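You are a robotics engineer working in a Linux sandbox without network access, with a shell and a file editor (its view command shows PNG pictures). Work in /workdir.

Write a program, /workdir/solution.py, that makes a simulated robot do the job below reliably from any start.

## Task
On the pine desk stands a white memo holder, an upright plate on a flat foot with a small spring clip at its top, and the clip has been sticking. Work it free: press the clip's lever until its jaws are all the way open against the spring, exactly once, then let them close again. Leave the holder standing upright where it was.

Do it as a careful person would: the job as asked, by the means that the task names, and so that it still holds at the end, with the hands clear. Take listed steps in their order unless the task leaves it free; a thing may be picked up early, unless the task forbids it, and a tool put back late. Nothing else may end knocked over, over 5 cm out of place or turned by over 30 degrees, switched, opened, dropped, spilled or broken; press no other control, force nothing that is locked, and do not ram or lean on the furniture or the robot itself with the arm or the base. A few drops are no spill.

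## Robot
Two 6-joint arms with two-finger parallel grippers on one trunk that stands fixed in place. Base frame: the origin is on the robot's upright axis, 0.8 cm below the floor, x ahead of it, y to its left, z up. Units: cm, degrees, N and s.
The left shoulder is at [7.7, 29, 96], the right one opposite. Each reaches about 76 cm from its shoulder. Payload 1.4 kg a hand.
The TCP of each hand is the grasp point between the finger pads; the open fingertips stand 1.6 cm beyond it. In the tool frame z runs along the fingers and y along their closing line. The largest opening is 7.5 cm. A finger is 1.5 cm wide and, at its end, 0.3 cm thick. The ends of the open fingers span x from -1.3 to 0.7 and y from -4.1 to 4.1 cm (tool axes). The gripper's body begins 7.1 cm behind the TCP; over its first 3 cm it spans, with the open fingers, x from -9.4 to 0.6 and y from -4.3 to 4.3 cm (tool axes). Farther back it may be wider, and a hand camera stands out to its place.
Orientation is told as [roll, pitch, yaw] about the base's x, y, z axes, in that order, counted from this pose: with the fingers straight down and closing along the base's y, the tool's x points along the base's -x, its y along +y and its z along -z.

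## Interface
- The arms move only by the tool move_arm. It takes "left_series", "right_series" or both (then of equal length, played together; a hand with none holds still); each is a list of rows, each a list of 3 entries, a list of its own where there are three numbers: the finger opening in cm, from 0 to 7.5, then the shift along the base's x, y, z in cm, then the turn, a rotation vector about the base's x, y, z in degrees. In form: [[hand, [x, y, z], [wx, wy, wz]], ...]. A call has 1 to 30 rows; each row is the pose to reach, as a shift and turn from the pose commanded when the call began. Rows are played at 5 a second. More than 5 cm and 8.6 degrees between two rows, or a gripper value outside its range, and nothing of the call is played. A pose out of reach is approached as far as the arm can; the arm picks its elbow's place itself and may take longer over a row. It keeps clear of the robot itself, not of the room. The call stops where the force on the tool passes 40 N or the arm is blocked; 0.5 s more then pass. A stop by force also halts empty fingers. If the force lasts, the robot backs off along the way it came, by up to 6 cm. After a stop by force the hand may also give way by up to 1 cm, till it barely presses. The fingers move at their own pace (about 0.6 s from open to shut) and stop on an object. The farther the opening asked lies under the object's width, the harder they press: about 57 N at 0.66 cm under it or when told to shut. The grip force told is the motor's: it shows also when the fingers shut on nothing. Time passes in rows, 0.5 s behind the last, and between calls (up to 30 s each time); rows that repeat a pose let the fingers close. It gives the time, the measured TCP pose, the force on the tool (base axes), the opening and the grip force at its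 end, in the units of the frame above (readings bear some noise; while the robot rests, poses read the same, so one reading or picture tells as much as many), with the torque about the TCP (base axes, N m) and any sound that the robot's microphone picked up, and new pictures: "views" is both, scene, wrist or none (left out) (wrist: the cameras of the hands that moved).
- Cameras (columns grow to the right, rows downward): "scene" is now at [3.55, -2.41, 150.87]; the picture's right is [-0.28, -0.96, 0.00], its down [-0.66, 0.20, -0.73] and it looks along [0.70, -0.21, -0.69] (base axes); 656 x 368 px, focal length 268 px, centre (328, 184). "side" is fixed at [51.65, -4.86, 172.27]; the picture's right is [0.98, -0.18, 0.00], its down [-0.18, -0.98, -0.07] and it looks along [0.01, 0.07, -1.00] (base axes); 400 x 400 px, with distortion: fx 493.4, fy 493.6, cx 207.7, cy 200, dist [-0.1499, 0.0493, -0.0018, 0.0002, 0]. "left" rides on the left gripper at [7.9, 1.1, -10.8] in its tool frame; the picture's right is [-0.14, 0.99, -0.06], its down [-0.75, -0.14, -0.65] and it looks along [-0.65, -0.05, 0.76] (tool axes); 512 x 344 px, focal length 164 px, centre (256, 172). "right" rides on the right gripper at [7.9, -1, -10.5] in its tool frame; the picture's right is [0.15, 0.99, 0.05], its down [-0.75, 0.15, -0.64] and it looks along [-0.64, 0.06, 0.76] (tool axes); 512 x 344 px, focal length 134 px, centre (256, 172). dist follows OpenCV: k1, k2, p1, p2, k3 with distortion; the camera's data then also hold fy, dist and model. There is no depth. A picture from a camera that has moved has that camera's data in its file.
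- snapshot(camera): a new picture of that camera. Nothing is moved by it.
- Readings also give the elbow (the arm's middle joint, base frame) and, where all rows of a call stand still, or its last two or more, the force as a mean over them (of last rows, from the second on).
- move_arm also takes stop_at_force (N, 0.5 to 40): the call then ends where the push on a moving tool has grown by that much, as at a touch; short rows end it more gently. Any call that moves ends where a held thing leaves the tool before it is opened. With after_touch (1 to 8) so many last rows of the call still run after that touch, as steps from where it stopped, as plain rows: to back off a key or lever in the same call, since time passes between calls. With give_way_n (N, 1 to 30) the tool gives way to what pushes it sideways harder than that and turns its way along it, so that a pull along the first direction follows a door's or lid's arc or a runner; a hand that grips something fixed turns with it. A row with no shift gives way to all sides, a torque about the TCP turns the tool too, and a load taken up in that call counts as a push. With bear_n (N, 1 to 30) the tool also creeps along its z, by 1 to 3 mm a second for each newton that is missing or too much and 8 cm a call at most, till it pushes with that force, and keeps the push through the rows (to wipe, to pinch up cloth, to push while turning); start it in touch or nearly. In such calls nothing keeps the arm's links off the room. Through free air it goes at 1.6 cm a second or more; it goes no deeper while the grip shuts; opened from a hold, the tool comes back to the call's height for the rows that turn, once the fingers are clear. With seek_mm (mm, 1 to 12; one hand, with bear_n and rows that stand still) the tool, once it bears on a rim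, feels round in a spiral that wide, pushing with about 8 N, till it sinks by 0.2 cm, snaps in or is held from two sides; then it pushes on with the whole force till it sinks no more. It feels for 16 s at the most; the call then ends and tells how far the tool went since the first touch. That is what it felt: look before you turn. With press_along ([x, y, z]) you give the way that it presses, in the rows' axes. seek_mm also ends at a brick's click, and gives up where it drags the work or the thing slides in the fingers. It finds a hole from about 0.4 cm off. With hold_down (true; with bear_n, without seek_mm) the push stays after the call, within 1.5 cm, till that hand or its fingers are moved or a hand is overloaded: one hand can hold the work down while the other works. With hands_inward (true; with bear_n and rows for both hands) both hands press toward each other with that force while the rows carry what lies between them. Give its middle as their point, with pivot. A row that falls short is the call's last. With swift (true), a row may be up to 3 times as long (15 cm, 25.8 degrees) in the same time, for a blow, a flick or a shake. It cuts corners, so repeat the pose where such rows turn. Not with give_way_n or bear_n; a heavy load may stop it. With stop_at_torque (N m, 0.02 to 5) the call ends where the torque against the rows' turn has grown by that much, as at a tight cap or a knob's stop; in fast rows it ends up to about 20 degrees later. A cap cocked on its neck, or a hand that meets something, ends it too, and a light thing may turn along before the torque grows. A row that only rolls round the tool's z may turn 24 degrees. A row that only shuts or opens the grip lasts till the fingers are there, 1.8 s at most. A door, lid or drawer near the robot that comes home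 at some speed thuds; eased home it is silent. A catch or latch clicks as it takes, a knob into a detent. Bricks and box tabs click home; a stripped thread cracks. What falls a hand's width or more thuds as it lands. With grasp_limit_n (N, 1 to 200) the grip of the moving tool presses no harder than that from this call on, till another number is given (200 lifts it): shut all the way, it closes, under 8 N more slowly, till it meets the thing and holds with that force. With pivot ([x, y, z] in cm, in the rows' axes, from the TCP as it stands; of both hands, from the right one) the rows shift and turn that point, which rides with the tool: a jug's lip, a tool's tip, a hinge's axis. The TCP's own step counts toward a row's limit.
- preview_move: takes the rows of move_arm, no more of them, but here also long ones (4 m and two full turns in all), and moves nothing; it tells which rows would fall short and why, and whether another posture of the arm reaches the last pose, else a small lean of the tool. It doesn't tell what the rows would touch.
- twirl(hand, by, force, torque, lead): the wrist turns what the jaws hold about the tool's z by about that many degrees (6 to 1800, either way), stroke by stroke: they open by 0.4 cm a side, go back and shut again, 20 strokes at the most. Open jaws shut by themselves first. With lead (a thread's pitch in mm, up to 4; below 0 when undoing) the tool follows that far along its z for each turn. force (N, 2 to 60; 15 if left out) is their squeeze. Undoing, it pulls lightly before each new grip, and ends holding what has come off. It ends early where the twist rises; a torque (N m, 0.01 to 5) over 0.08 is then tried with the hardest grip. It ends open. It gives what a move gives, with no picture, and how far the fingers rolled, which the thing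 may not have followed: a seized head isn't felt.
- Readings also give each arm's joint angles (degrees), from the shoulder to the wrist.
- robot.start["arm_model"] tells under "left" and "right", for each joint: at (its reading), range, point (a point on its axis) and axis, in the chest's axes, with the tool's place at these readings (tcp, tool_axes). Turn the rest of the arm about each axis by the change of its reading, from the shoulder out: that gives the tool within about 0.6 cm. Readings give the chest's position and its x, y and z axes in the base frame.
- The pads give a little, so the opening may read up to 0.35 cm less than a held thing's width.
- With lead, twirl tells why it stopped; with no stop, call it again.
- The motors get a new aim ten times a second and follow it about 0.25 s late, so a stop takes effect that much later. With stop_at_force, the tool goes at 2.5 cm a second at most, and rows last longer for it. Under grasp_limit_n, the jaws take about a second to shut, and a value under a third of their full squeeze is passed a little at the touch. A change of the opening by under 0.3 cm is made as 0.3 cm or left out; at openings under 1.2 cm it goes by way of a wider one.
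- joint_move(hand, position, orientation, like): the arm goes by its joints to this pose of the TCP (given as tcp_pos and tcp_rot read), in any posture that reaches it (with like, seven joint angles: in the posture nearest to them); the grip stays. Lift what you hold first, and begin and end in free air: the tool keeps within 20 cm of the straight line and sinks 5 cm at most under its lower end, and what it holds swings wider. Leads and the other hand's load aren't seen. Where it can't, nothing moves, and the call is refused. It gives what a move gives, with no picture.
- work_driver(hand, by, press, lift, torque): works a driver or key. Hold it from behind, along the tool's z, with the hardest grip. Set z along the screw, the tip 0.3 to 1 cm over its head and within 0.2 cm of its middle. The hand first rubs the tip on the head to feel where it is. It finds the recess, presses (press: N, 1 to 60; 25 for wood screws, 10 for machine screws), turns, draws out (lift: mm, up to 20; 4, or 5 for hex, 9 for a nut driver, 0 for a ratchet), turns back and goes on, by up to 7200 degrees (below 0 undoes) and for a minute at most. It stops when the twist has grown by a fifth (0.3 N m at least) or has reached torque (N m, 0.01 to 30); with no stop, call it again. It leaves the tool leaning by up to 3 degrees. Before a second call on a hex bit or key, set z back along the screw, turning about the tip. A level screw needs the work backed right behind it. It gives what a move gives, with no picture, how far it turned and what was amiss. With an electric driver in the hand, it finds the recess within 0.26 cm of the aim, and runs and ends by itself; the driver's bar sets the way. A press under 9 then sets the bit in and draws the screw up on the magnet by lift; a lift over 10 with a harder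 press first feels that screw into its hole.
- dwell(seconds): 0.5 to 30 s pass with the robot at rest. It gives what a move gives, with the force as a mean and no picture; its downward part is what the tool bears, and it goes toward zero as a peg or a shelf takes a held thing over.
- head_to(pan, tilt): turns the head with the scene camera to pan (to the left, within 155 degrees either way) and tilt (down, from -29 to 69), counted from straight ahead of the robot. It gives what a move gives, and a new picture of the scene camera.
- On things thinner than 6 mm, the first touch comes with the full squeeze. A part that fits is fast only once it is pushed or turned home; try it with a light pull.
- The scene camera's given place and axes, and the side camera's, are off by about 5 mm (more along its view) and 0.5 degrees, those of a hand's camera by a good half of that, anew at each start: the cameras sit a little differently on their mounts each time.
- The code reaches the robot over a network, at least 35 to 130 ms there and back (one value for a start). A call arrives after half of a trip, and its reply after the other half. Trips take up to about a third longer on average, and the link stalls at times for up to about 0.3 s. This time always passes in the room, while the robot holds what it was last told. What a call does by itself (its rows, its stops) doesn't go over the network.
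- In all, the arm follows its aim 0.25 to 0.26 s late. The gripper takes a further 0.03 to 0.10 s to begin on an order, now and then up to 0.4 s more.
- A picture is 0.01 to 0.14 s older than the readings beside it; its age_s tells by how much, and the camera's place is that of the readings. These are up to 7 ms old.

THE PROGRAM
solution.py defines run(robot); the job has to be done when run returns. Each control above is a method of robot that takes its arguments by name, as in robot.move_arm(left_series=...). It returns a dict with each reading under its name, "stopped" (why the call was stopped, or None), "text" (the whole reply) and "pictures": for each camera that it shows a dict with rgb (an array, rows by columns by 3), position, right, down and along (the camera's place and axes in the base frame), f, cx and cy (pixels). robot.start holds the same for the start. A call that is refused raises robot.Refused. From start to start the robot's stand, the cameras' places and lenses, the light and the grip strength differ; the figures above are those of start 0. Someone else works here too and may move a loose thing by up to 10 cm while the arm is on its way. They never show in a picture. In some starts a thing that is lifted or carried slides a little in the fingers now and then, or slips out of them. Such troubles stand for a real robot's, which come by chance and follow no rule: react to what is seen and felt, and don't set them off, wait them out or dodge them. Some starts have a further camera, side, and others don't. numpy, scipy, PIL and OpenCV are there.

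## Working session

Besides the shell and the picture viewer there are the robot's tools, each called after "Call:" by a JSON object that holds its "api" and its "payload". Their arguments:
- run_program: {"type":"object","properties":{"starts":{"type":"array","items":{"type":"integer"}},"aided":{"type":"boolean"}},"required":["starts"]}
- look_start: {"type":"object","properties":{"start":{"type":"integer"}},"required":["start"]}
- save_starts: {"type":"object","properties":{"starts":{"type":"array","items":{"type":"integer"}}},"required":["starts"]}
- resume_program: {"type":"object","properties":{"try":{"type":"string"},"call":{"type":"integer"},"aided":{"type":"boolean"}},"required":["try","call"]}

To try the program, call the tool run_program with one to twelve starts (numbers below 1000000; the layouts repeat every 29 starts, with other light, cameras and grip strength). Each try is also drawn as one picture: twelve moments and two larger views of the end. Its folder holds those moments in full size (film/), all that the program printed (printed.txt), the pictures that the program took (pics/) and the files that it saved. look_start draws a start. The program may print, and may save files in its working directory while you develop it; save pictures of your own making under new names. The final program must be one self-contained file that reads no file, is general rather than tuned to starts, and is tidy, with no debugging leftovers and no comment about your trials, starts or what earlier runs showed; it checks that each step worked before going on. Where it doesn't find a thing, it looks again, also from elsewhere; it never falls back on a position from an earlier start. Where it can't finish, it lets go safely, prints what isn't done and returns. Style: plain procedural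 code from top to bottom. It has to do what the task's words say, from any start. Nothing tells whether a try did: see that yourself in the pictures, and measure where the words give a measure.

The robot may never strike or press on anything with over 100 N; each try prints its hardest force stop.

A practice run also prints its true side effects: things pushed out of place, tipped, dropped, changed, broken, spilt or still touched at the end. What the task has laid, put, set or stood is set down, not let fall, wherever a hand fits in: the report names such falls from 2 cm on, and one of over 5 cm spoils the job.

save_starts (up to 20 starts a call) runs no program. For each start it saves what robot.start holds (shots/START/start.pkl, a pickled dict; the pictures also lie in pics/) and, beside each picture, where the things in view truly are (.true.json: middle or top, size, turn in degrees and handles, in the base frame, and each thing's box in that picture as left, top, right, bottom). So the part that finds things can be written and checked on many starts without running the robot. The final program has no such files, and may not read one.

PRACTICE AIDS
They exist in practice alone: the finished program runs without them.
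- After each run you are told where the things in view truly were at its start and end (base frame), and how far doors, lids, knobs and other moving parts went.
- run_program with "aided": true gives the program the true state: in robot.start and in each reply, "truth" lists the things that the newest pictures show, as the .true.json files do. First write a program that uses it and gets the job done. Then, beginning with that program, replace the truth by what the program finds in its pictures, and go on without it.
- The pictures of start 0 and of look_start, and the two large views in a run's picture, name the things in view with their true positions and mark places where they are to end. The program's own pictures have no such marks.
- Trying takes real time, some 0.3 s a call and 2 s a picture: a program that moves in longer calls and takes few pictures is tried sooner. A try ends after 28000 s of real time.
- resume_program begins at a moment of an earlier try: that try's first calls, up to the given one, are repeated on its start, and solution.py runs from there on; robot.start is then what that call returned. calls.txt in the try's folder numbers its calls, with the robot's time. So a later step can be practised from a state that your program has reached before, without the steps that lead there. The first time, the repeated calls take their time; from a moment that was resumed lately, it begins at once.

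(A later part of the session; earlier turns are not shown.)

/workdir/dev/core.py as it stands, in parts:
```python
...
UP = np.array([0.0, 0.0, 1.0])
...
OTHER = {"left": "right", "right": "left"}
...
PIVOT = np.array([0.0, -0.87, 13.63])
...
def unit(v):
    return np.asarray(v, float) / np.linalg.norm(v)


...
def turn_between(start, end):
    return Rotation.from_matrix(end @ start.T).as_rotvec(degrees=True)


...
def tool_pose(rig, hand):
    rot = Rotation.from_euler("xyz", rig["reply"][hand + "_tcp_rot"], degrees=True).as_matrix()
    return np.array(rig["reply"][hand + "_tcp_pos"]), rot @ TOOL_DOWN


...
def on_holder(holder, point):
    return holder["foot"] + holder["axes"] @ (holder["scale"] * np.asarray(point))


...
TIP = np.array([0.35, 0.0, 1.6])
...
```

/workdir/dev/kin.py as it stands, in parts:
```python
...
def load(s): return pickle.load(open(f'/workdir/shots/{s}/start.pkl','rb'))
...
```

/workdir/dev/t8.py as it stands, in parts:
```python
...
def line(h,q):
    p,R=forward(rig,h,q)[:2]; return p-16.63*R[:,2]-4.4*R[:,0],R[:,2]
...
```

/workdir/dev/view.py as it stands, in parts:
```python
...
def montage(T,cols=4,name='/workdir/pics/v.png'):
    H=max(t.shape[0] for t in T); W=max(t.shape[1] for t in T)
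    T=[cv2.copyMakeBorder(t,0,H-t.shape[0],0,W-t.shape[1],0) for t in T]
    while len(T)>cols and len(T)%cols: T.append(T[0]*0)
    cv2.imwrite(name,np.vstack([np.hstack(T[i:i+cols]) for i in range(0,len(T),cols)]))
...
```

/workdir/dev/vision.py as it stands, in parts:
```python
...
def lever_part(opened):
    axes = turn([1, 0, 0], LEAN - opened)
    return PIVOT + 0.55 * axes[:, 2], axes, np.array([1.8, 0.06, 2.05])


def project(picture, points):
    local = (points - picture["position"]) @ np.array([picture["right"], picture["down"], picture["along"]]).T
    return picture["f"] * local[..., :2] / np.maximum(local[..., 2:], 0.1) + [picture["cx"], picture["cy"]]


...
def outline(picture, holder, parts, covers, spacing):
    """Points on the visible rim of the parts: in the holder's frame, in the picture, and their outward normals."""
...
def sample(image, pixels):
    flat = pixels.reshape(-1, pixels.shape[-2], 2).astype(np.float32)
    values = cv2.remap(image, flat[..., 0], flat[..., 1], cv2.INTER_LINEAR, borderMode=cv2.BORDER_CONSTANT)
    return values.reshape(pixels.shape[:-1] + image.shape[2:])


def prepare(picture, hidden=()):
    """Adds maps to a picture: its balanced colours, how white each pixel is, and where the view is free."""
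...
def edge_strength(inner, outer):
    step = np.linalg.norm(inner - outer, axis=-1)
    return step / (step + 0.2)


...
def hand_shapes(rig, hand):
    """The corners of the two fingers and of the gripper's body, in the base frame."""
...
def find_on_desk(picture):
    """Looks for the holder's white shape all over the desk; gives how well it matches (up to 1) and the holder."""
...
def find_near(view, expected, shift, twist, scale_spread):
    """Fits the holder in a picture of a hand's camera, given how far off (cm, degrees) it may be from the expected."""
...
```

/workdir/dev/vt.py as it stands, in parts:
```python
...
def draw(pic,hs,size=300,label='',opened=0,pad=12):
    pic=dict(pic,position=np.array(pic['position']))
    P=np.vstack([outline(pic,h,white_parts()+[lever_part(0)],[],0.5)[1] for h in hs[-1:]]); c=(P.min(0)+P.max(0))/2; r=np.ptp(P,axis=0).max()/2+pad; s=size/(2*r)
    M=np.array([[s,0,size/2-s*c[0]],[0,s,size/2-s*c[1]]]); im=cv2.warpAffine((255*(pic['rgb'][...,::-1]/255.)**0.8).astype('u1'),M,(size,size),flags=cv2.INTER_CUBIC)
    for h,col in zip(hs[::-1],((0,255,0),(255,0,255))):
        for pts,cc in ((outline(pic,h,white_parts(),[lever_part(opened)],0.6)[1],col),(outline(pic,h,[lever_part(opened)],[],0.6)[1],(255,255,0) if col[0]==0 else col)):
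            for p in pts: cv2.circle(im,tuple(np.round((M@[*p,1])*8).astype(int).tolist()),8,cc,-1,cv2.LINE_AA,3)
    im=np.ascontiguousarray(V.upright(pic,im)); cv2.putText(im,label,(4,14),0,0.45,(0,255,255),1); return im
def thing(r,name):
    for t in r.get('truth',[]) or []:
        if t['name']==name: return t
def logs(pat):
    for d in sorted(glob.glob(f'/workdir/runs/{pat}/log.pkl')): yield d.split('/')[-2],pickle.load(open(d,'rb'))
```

```bash
cd /workdir/dev; cat > vt5.py <<'E'
from vt import *
T=[]
def rigof(name,r):
    st=kin.load(int(name.split('start')[1])); return dict(reply=r['last'],model=st['arm_model'],chest=np.array(st['chest position']))
for name,L in logs('017*'):
    E={r['tag']:r for r in L}; hand=E['A1']['hand']
    fit,h=find_on_desk(L[0]['pictures']['scene']); k=E['A1']['guess']['scale']; out=name[4:]
    for tag,pri in (('A1',(2,5,0.02)),('A2',(1.0,3,0.015)),('A3',(0.5,2,0.01))):
        r=E[tag]; rig=rigof(name,r); v=prepare(r['pictures'][hand],hand_shapes(rig,hand)); t=time.time()
        fit,h2=find_near(v,h,*pri)
        out+=f" | {fit:.2f} {on_holder(h2,PIVOT)-on_holder(h,PIVOT)} {turn_between(h['axes'],h2['axes']).round()} {h2['scale']-k:.3f}"
        T.append(draw(v,[h,h2],size=250,label=name[4:]+tag)); h=h2
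    print(out,round(time.time()-t,1))
V.montage(T,6)
E
python vt5.py
```

```text
start17 | 0.98 [0.48 1.09 0.14] [ 1. -1. -2.] 0.010 | 0.86 [-0.09 -0.2   0.04] [-0.  0.  1.] 0.011 | 0.64 [-0.6  -0.03 -0.03] [ 0. -2.  0.] 0.012 0.3
start27 | 0.95 [0.01 0.18 0.68] [-0. -1.  1.] 0.018 | 0.80 [ 0.55  0.41 -0.41] [-0. -1. -1.] 0.013 | 0.80 [-0.4  -0.36  0.18] [0. 0. 1.] 0.017 0.3
start30 | 0.98 [ 0.97  0.23 -1.66] [1. 2. 2.] 0.010 | 0.90 [ 1.3   0.22 -0.06] [ 1.  1. -0.] 0.003 | 0.87 [0.3  0.03 0.15] [ 0. -0.  2.] 0.001 0.3
start32 | 1.00 [ 0.21 -0.12 -0.38] [ 2. -1.  2.] 0.007 | 0.82 [ 0.19 -0.96 -0.69] [2. 2. 2.] 0.003 | 0.71 [-0.2  -0.48  0.36] [ 0. -1. -4.] 0.000 0.2
start33 | 0.99 [ 0.89  0.87 -2.69] [ 0.  2. -0.] 0.081 | 0.95 [0.91 0.11 0.06] [-0. -0. -0.] 0.077 | 0.99 [-0.01 -0.21  0.07] [ 0. -0.  0.] 0.078 0.2
start41 | 1.00 [ 2.05 -0.49  3.04] [-1. -7. -2.] 0.020 | 0.98 [-1.34  0.23 -1.41] [ 1. -1.  2.] 0.022 | 0.93 [-0.03 -0.18  0.41] [-0. -0. -0.] 0.021 0.3
start43 | 0.99 [ 1.32 -0.29  0.25] [ 1. -2. -1.] 0.041 | 0.96 [-0.41 -0.18 -0.02] [-0. -1.  1.] 0.041 | 0.98 [-0.12  0.04 -0.01] [-0. -0.  0.] 0.042 0.3
start53 | 0.98 [-0.35  0.21 -0.75] [ 1. -1. -4.] 0.011 | 0.91 [ 1.06 -0.49 -0.29] [-1. -0.  1.] 0.006 | 0.95 [-0.02 -0.19  0.07] [-0.  0.  0.] 0.005 0.2
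```

View /workdir/pics/v.png

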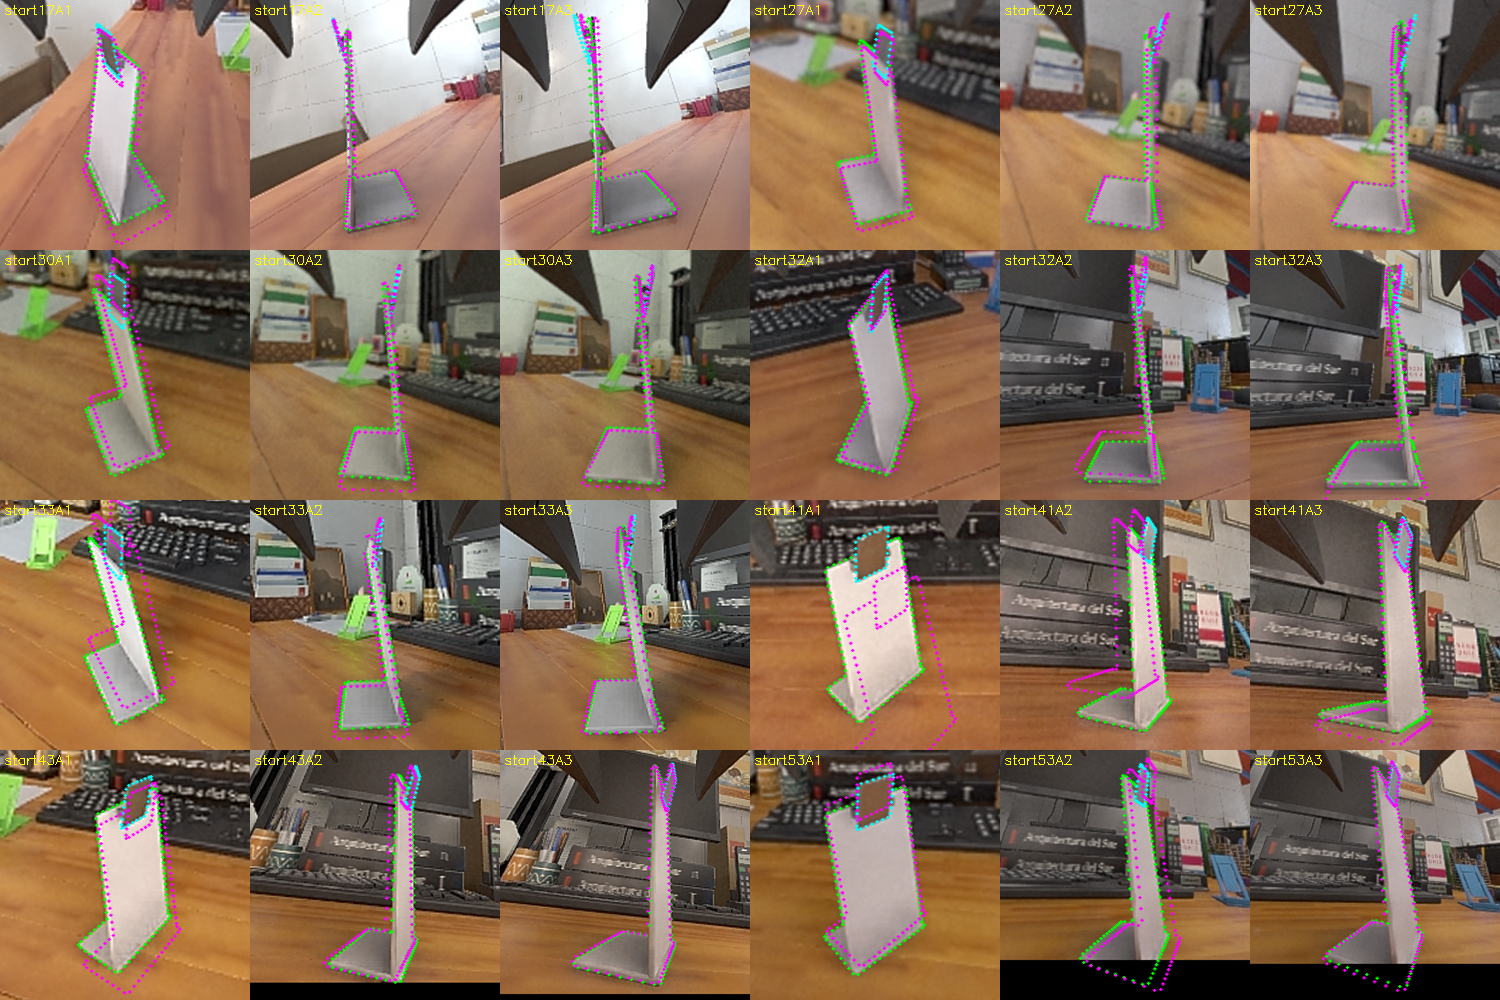

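```bash
cd /workdir/dev; cat > vt6.py <<'E'
from vt import *
T=[]
def rigof(name,r):
    st=kin.load(int(name.split('start')[1])); return dict(reply=r['last'],model=st['arm_model'],chest=np.array(st['chest position']))
for name,L in logs('017*'):
    E={r['tag']:r for r in L}; A=E['A1']['hand']; hand=OTHER[A]
    fit,h0=find_on_desk(L[0]['pictures']['scene']); h=dict(E['B1']['guess'],scale=h0['scale']); out=name[4:]
    for tag,pri in (('B1',(2,5,0.001)),('B2',(0.7,2,0.001))):
        r=E[tag]; rig=rigof(name,r); v=prepare(r['pictures'][hand],hand_shapes(rig,hand)+hand_shapes(rig,A)); t=time.time()
        fit,h2=find_near(v,h,*pri)
        out+=f" | {fit:.2f} {on_holder(h2,PIVOT)-on_holder(h,PIVOT)} {turn_between(h['axes'],h2['axes']).round()}"
        v['rgb']=(v['rgb']*(0.7+0.3*v['free'][...,None])).astype('u1')
        T.append(draw(v,[h,h2],size=370,label=name[4:]+tag)); h=h2
    print(out,round(time.time()-t,1))
V.montage(T,4)
E
python vt6.py
```

```text
start17 | 0.98 [ 1.39  0.68 -0.45] [-1.  1. -0.] | 0.98 [0.07 0.24 0.01] [0. 0. 0.] 0.2
start27 | 0.86 [ 2.15  1.41 -3.71] [-1.  4. -1.] | 0.85 [-0.19 -0.14  0.31] [-1.  0.  0.] 0.2
start30 | 0.90 [-0.07 -0.73  0.03] [-1. -2.  1.] | 0.87 [-0.11  0.01 -0.14] [-0. -0.  0.] 0.2
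start32 | 0.96 [ 0.39  0.59 -1.17] [ 1.  3. -2.] | 0.91 [ 0.14 -0.17  0.11] [-0.  0.  0.] 0.2
start33 | 0.92 [-0.42  0.57 -1.22] [ 0. -2. -3.] | 0.86 [-0.3  -0.05  0.04] [ 0. -0. -0.] 0.2
start41 | 0.44 [ 0.09  1.12 -0.41] [ 0. -0.  1.] | 0.35 [ 0.    0.26 -0.19] [ 0. -0.  0.] 0.2
start43 | 0.89 [1.41 0.27 0.48] [-1. -2. -2.] | 0.90 [-0.27  0.19  0.01] [-0. -0. -0.] 0.2
start53 | 0.99 [ 0.75  0.91 -0.22] [-1. -2.  2.] | 0.87 [ 0.02 -0.12 -0.01] [-0. -0.  0.] 0.2
```

View /workdir/pics/v.png

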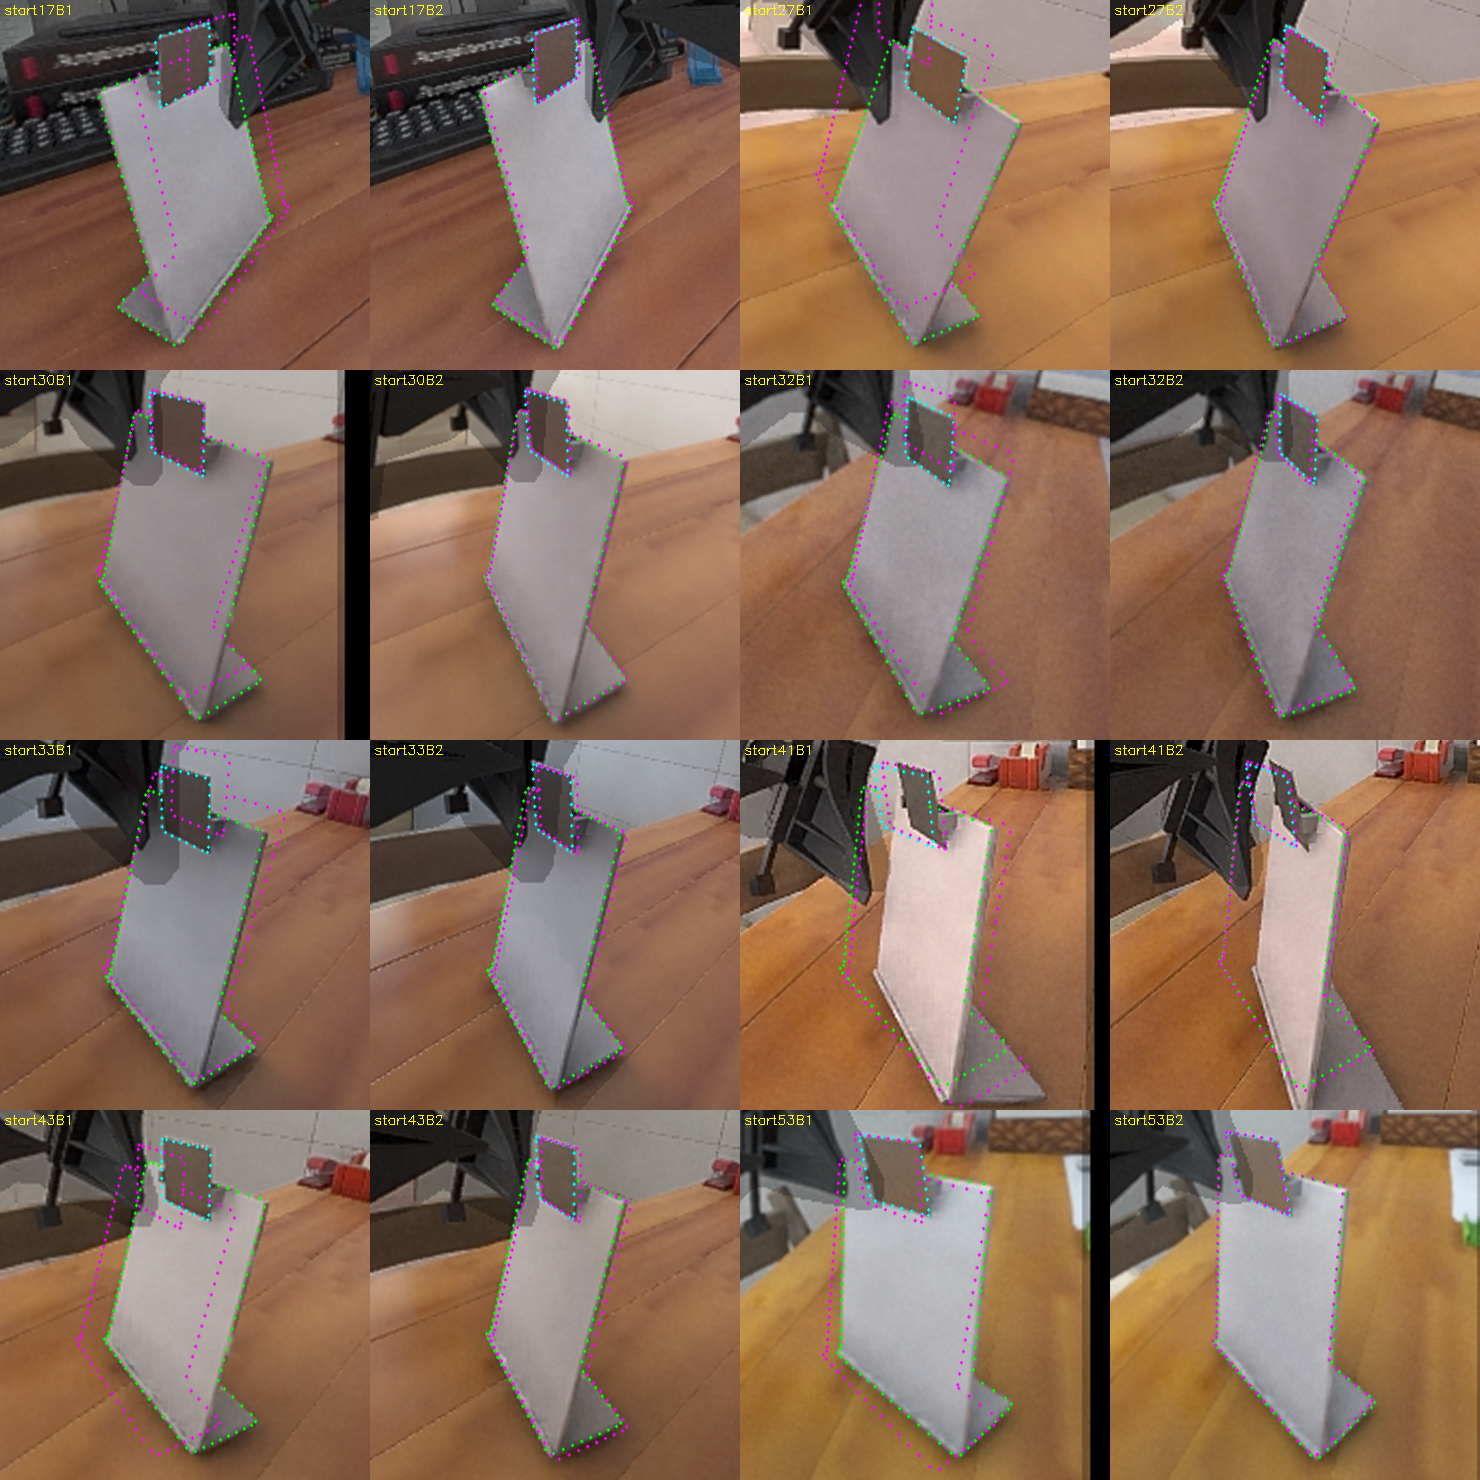

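```bash
cd /workdir/dev; cat > vt7.py <<'E'
from vt import *
T=[]
def rigof(name,r):
    st=kin.load(int(name.split('start')[1])); return dict(reply=r['last'],model=st['arm_model'],chest=np.array(st['chest position']))
for name,L in logs('017*'):
    E={r['tag']:r for r in L}; A=E['A1']['hand']; hand=OTHER[A]
    for tag in ('B0','B2'):
        r=E[tag]; rig=rigof(name,r); v=prepare(r['pictures'][hand]); p,R=tool_pose(rig,hand)
        c=project(v,p+R@np.array([0,0,1.6])); s=5; size=300
        M=np.array([[s,0,size/2-s*c[0]],[0,s,size/3-s*c[1]]]); im=cv2.warpAffine((255*(v['rgb'][...,::-1]/255.)**0.6).astype('u1'),M,(size,size),flags=cv2.INTER_CUBIC)
        for pt,col in (((0.35,0,1.6),(0,0,255)),((-0.85,0,1.6),(255,0,0)),((0.35,.3,1.6),(0,255,0)),((0.35,-.3,1.6),(0,255,0))):
            cv2.circle(im,tuple(np.round(M@[*project(v,p+R@np.array(pt)),1]).astype(int).tolist()),2,col,-1)
        cv2.putText(im,name[4:]+tag,(4,14),0,0.45,(0,255,255),1); T.append(im)
V.montage(T,4)
E
python vt7.py
```

```text
(no output)
```

View /workdir/pics/v.png

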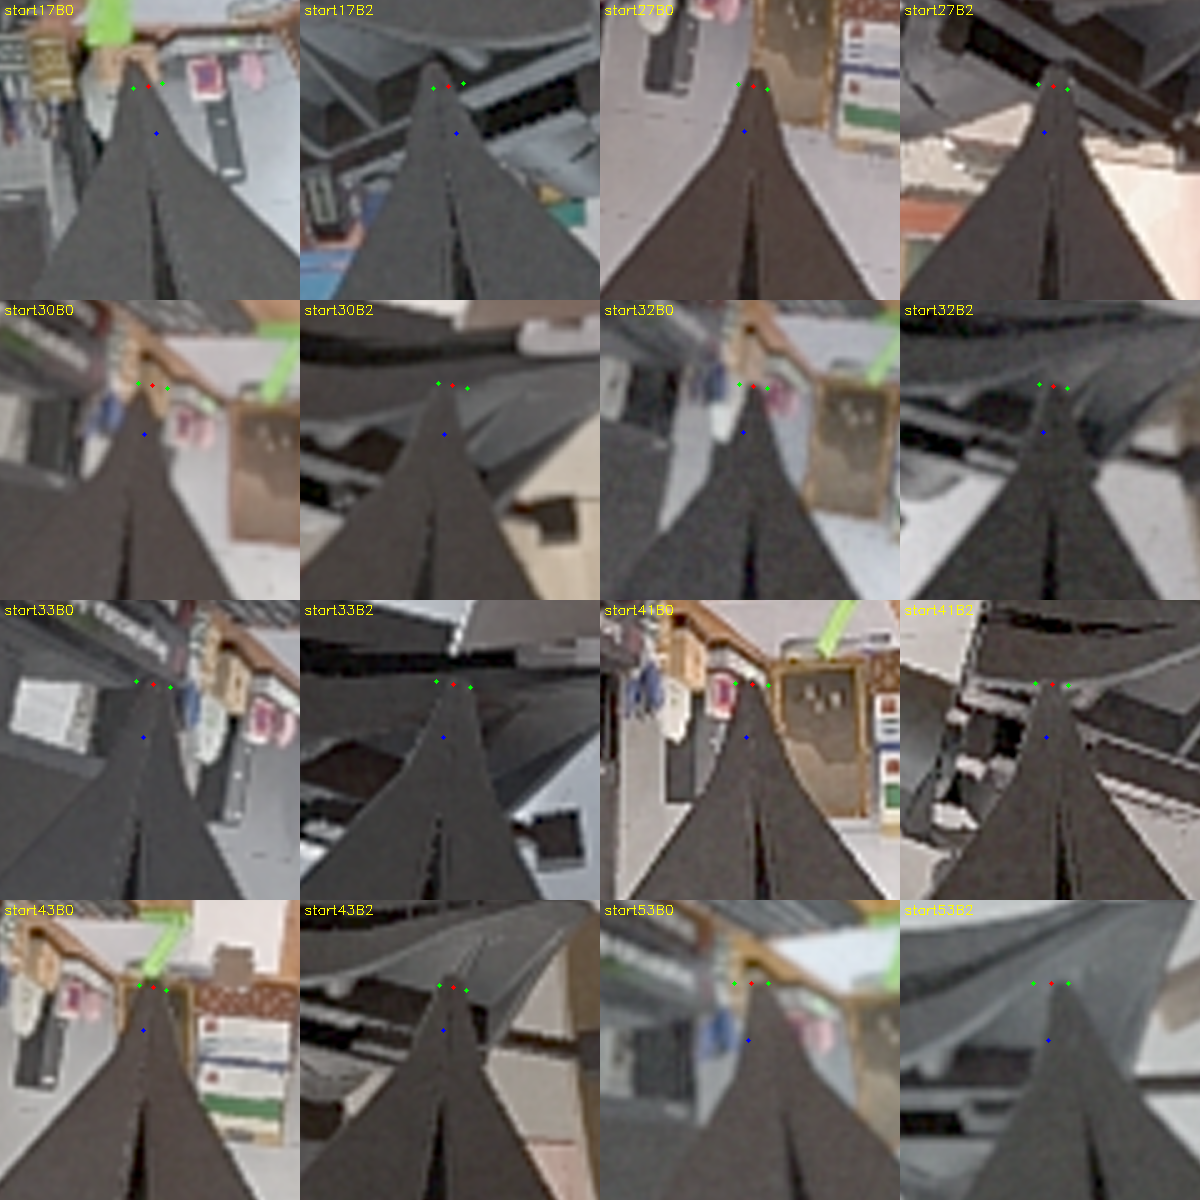

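```bash
cd /workdir/dev; cat > vt8.py <<'E'
from vt import *
T=[]
def rigof(name,r):
    st=kin.load(int(name.split('start')[1])); return dict(reply=r['last'],model=st['arm_model'],chest=np.array(st['chest position']))
for name,L in logs('017*'):
    E={r['tag']:r for r in L}; A=E['A1']['hand']; hand=OTHER[A]; ims=[]
    for tag in ('B0','B1','B2'):
        r=E[tag]; rig=rigof(name,r); v=prepare(r['pictures'][hand]); p,R=tool_pose(rig,hand)
        Y,Z=np.meshgrid(np.arange(-3,3,0.02),np.arange(2.6,-5.4,-0.02)); X=0.35+(1.6-Z)*0.12
        ims.append(sample(v['rgb'][...,::-1].astype('f4'),project(v,p+np.dstack([X,Y,Z])@R.T)))
    im=(255*(np.max(ims,axis=0)/255.)**0.6).astype('u1')
    for z in range(2,-6,-1): cv2.line(im,(0,int((2.6-z)*50)),(300,int((2.6-z)*50)),(0,255,0) if z else (0,0,255),1)
    for y in range(-2,3): cv2.line(im,(150+50*y,0),(150+50*y,400),(0,255,0) if y else (0,0,255),1)
    cv2.putText(im,name[4:],(4,14),0,0.45,(0,255,255),1); T.append(im)
V.montage(T,4)
E
python vt8.py
```

```text
(no output)
```

View /workdir/pics/v.png

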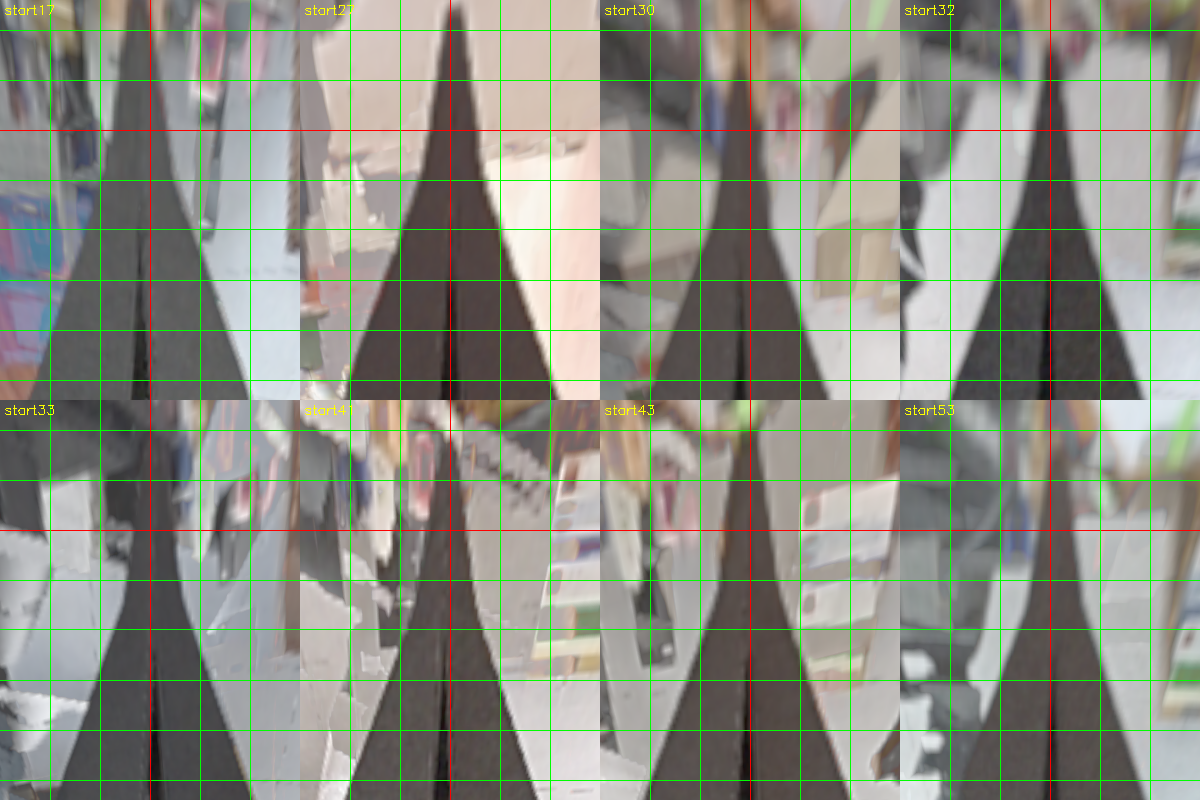

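```bash
cd /workdir/dev; cat >> vision.py <<'E'


def finger_offset(picture, position, rot, earlier):
    """How far the shut fingers show from where the camera's data put them (tool axes); earlier pictures help."""
    z = np.arange(-5.0, 1.6, 0.15)
    half = np.interp(z, [-5.2, -2.5, -1.3, 0.0, 1.6], [1.95, 1.0, 0.6, 0.42, 0.2])
    rims = np.array([np.concatenate([np.column_stack([0.54 - 0.12 * z, side * (half + margin), z]) for side in (-1, 1)])
                     for margin in (-0.12, 0.12)])
    across = unit(np.cross([0, 1, 0], TIP - (picture["position"] - position) @ rot))
    steps = np.arange(-1.0, 1.01, 0.04)
    offsets = np.array([a * across + [0, y, 0] for a in steps for y in steps])
    pixels = project(picture, position + (rims[:, None] + offsets[:, None]) @ rot.T)
    scores = 0
    for rgb in [picture["rgb"]] + earlier:
        inner, outer = sample(np.log(rgb.astype(np.float32).mean(axis=2) + 10), pixels)
        scores = scores + np.tanh((outer - inner) / 0.5).clip(-0.2).mean(axis=1)
    return offsets[np.argmax(scores)]


def lever_angle(view, holder):
    """How far the lever stands open, in degrees: the angle at which its outline lies best on the picture's edges."""
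    angles, scores = np.arange(-10, 38, 0.5), []
    for opened in angles:
        _, pixels, normals = outline(view, holder, [lever_part(opened)], [], 0.12)
        inner, outer = sample(view["colour"], np.array([pixels - 0.9 * normals, pixels + 0.9 * normals]))
        free = sample(view["free"], pixels[None])[0]
        scores.append((free * (edge_strength(inner, outer) - 0.3)).sum())
    return angles[np.argmax(np.convolve(scores, [1, 2, 3, 2, 1], "same"))]
E
cat > vt9.py <<'E'
from vt import *
T=[]
def rigof(name,r):
    st=kin.load(int(name.split('start')[1])); return dict(reply=r['last'],model=st['arm_model'],chest=np.array(st['chest position']))
for name,L in logs('017*'):
    E={r['tag']:r for r in L}; A=E['A1']['hand']; hand=OTHER[A]; o=[]
    for tag in ('B0','B1','B2'):
        r=E[tag]; rig=rigof(name,r); o.append(finger_offset(r['pictures'][hand],*tool_pose(rig,hand),[]))
    t=time.time(); o.append(finger_offset(r['pictures'][hand],*tool_pose(rig,hand),[E[t]['pictures'][hand]['rgb'] for t in ('B0','B1')]))
    fit,h0=find_on_desk(L[0]['pictures']['scene']); h=dict(E['B1']['guess'],scale=h0['scale']); a=[]
    for tag,pri in (('B1',(2,5,0.001)),('B2',(0.7,2,0.001))):
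        r=E[tag]; rig=rigof(name,r); v=prepare(r['pictures'][hand],hand_shapes(rig,hand)); fit,h=find_near(v,h,*pri); a.append(float(lever_angle(v,h)))
    print(name,*o,a)
name,L=next(logs('011_start5')); hand='right'
fit,h0=find_on_desk(L[0]['pictures']['scene']); j=thing(L[7],'memo holder jaw'); ax=unit(-unit(j['axis'])*[1,1,0]); Ax=np.column_stack([ax,np.cross(UP,ax),UP]); h=dict(foot=j['pivot']-h0['scale']*Ax@PIVOT,axes=Ax,scale=h0['scale'])
r=L[8]; off=finger_offset(r['pictures'][hand],*tool_pose(rigof(name,r),hand),[L[7]['pictures'][hand]['rgb']]); print(off)
for i,r in enumerate(L[7:]):
    if hand not in r['pictures']: continue
    rig=rigof(name,r); v=prepare(r['pictures'][hand],hand_shapes(rig,hand)); fit,h=find_near(v,h,2 if i==0 else 0.7,5 if i==0 else 2,0.001); a=lever_angle(v,h); p,R=tool_pose(rig,hand)
    tip=(p+R@(TIP+off)-on_holder(h,PIVOT))@h['axes']
    print(r['tag'],round(fit,2),a,thing(r,'memo holder jaw')['now'],tip); T.append(draw(v,[h],opened=a,label=str(r['tag']),size=370))
V.montage(T[2:10],4)
E
python vt9.py
```

```text
017_start17 [ 0.34 -0.2   0.22] [ 0.27 -0.24  0.17] [ 0.23 -0.24  0.15] [ 0.27 -0.24  0.17] [0.0, 1.0]
017_start27 [0.23 0.   0.16] [0.2  0.   0.13] [0.17 0.   0.11] [0.2  0.   0.13] [-2.5, 5.0]
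017_start30 [-0.17 -0.2  -0.1 ] [-0.21 -0.16 -0.12] [-0.17 -0.12 -0.1 ] [-0.17 -0.16 -0.1 ] [0.0, 0.0]
017_start32 [-0.03 -0.04 -0.02] [-0.17  0.   -0.11] [-0.1   0.08 -0.07] [-0.07  0.   -0.04] [-2.0, -1.5]
017_start33 [-0.03  0.   -0.02] [-0.13  0.08 -0.09] [-0.8   0.76 -0.53] [-0.07  0.16 -0.04] [-3.0, -0.5]
017_start41 [-0.07 -0.08 -0.04] [-0.07 -0.08 -0.04] [-0.1  -0.12 -0.06] [-0.07 -0.08 -0.04] [11.0, -4.0]
017_start43 [ 0.07 -0.08  0.04] [ 0.13 -0.12  0.09] [0.07 0.   0.04] [ 0.07 -0.08  0.04] [-0.5, 0.0]
017_start53 [-0.1   0.12 -0.06] [-0.17  0.08 -0.1 ] [-0.1   0.16 -0.06] [-0.1   0.12 -0.06] [-1.0, -0.5]
[-0.23 -0.04 -0.15]
B1 0.78 -1.5 -0.0 [  0.65 -10.59   4.06]
B2 0.68 3.5 -0.0 [ 0.66 -3.89  2.5 ]
B3 0.68 0.5 -0.0 [ 0.85 -1.69  2.18]
('P', 0) 0.68 0.5 -0.0 [ 0.66 -0.39  2.18]
('P', 2) 0.62 2.5 0.0 [ 0.71 -0.12  1.99]
('P', 4) 0.63 9.0 6.3 [0.64 0.21 1.95]
('P', 6) 0.71 2.0 14.0 [0.66 0.56 1.96]
('P', 8) 0.63 23.0 17.1 [0.66 0.63 1.96]
('P', 10) 0.74 28.5 20.6 [0.68 0.79 1.95]
('P', 12) 0.7 4.5 24.2 [0.67 0.91 1.92]
```

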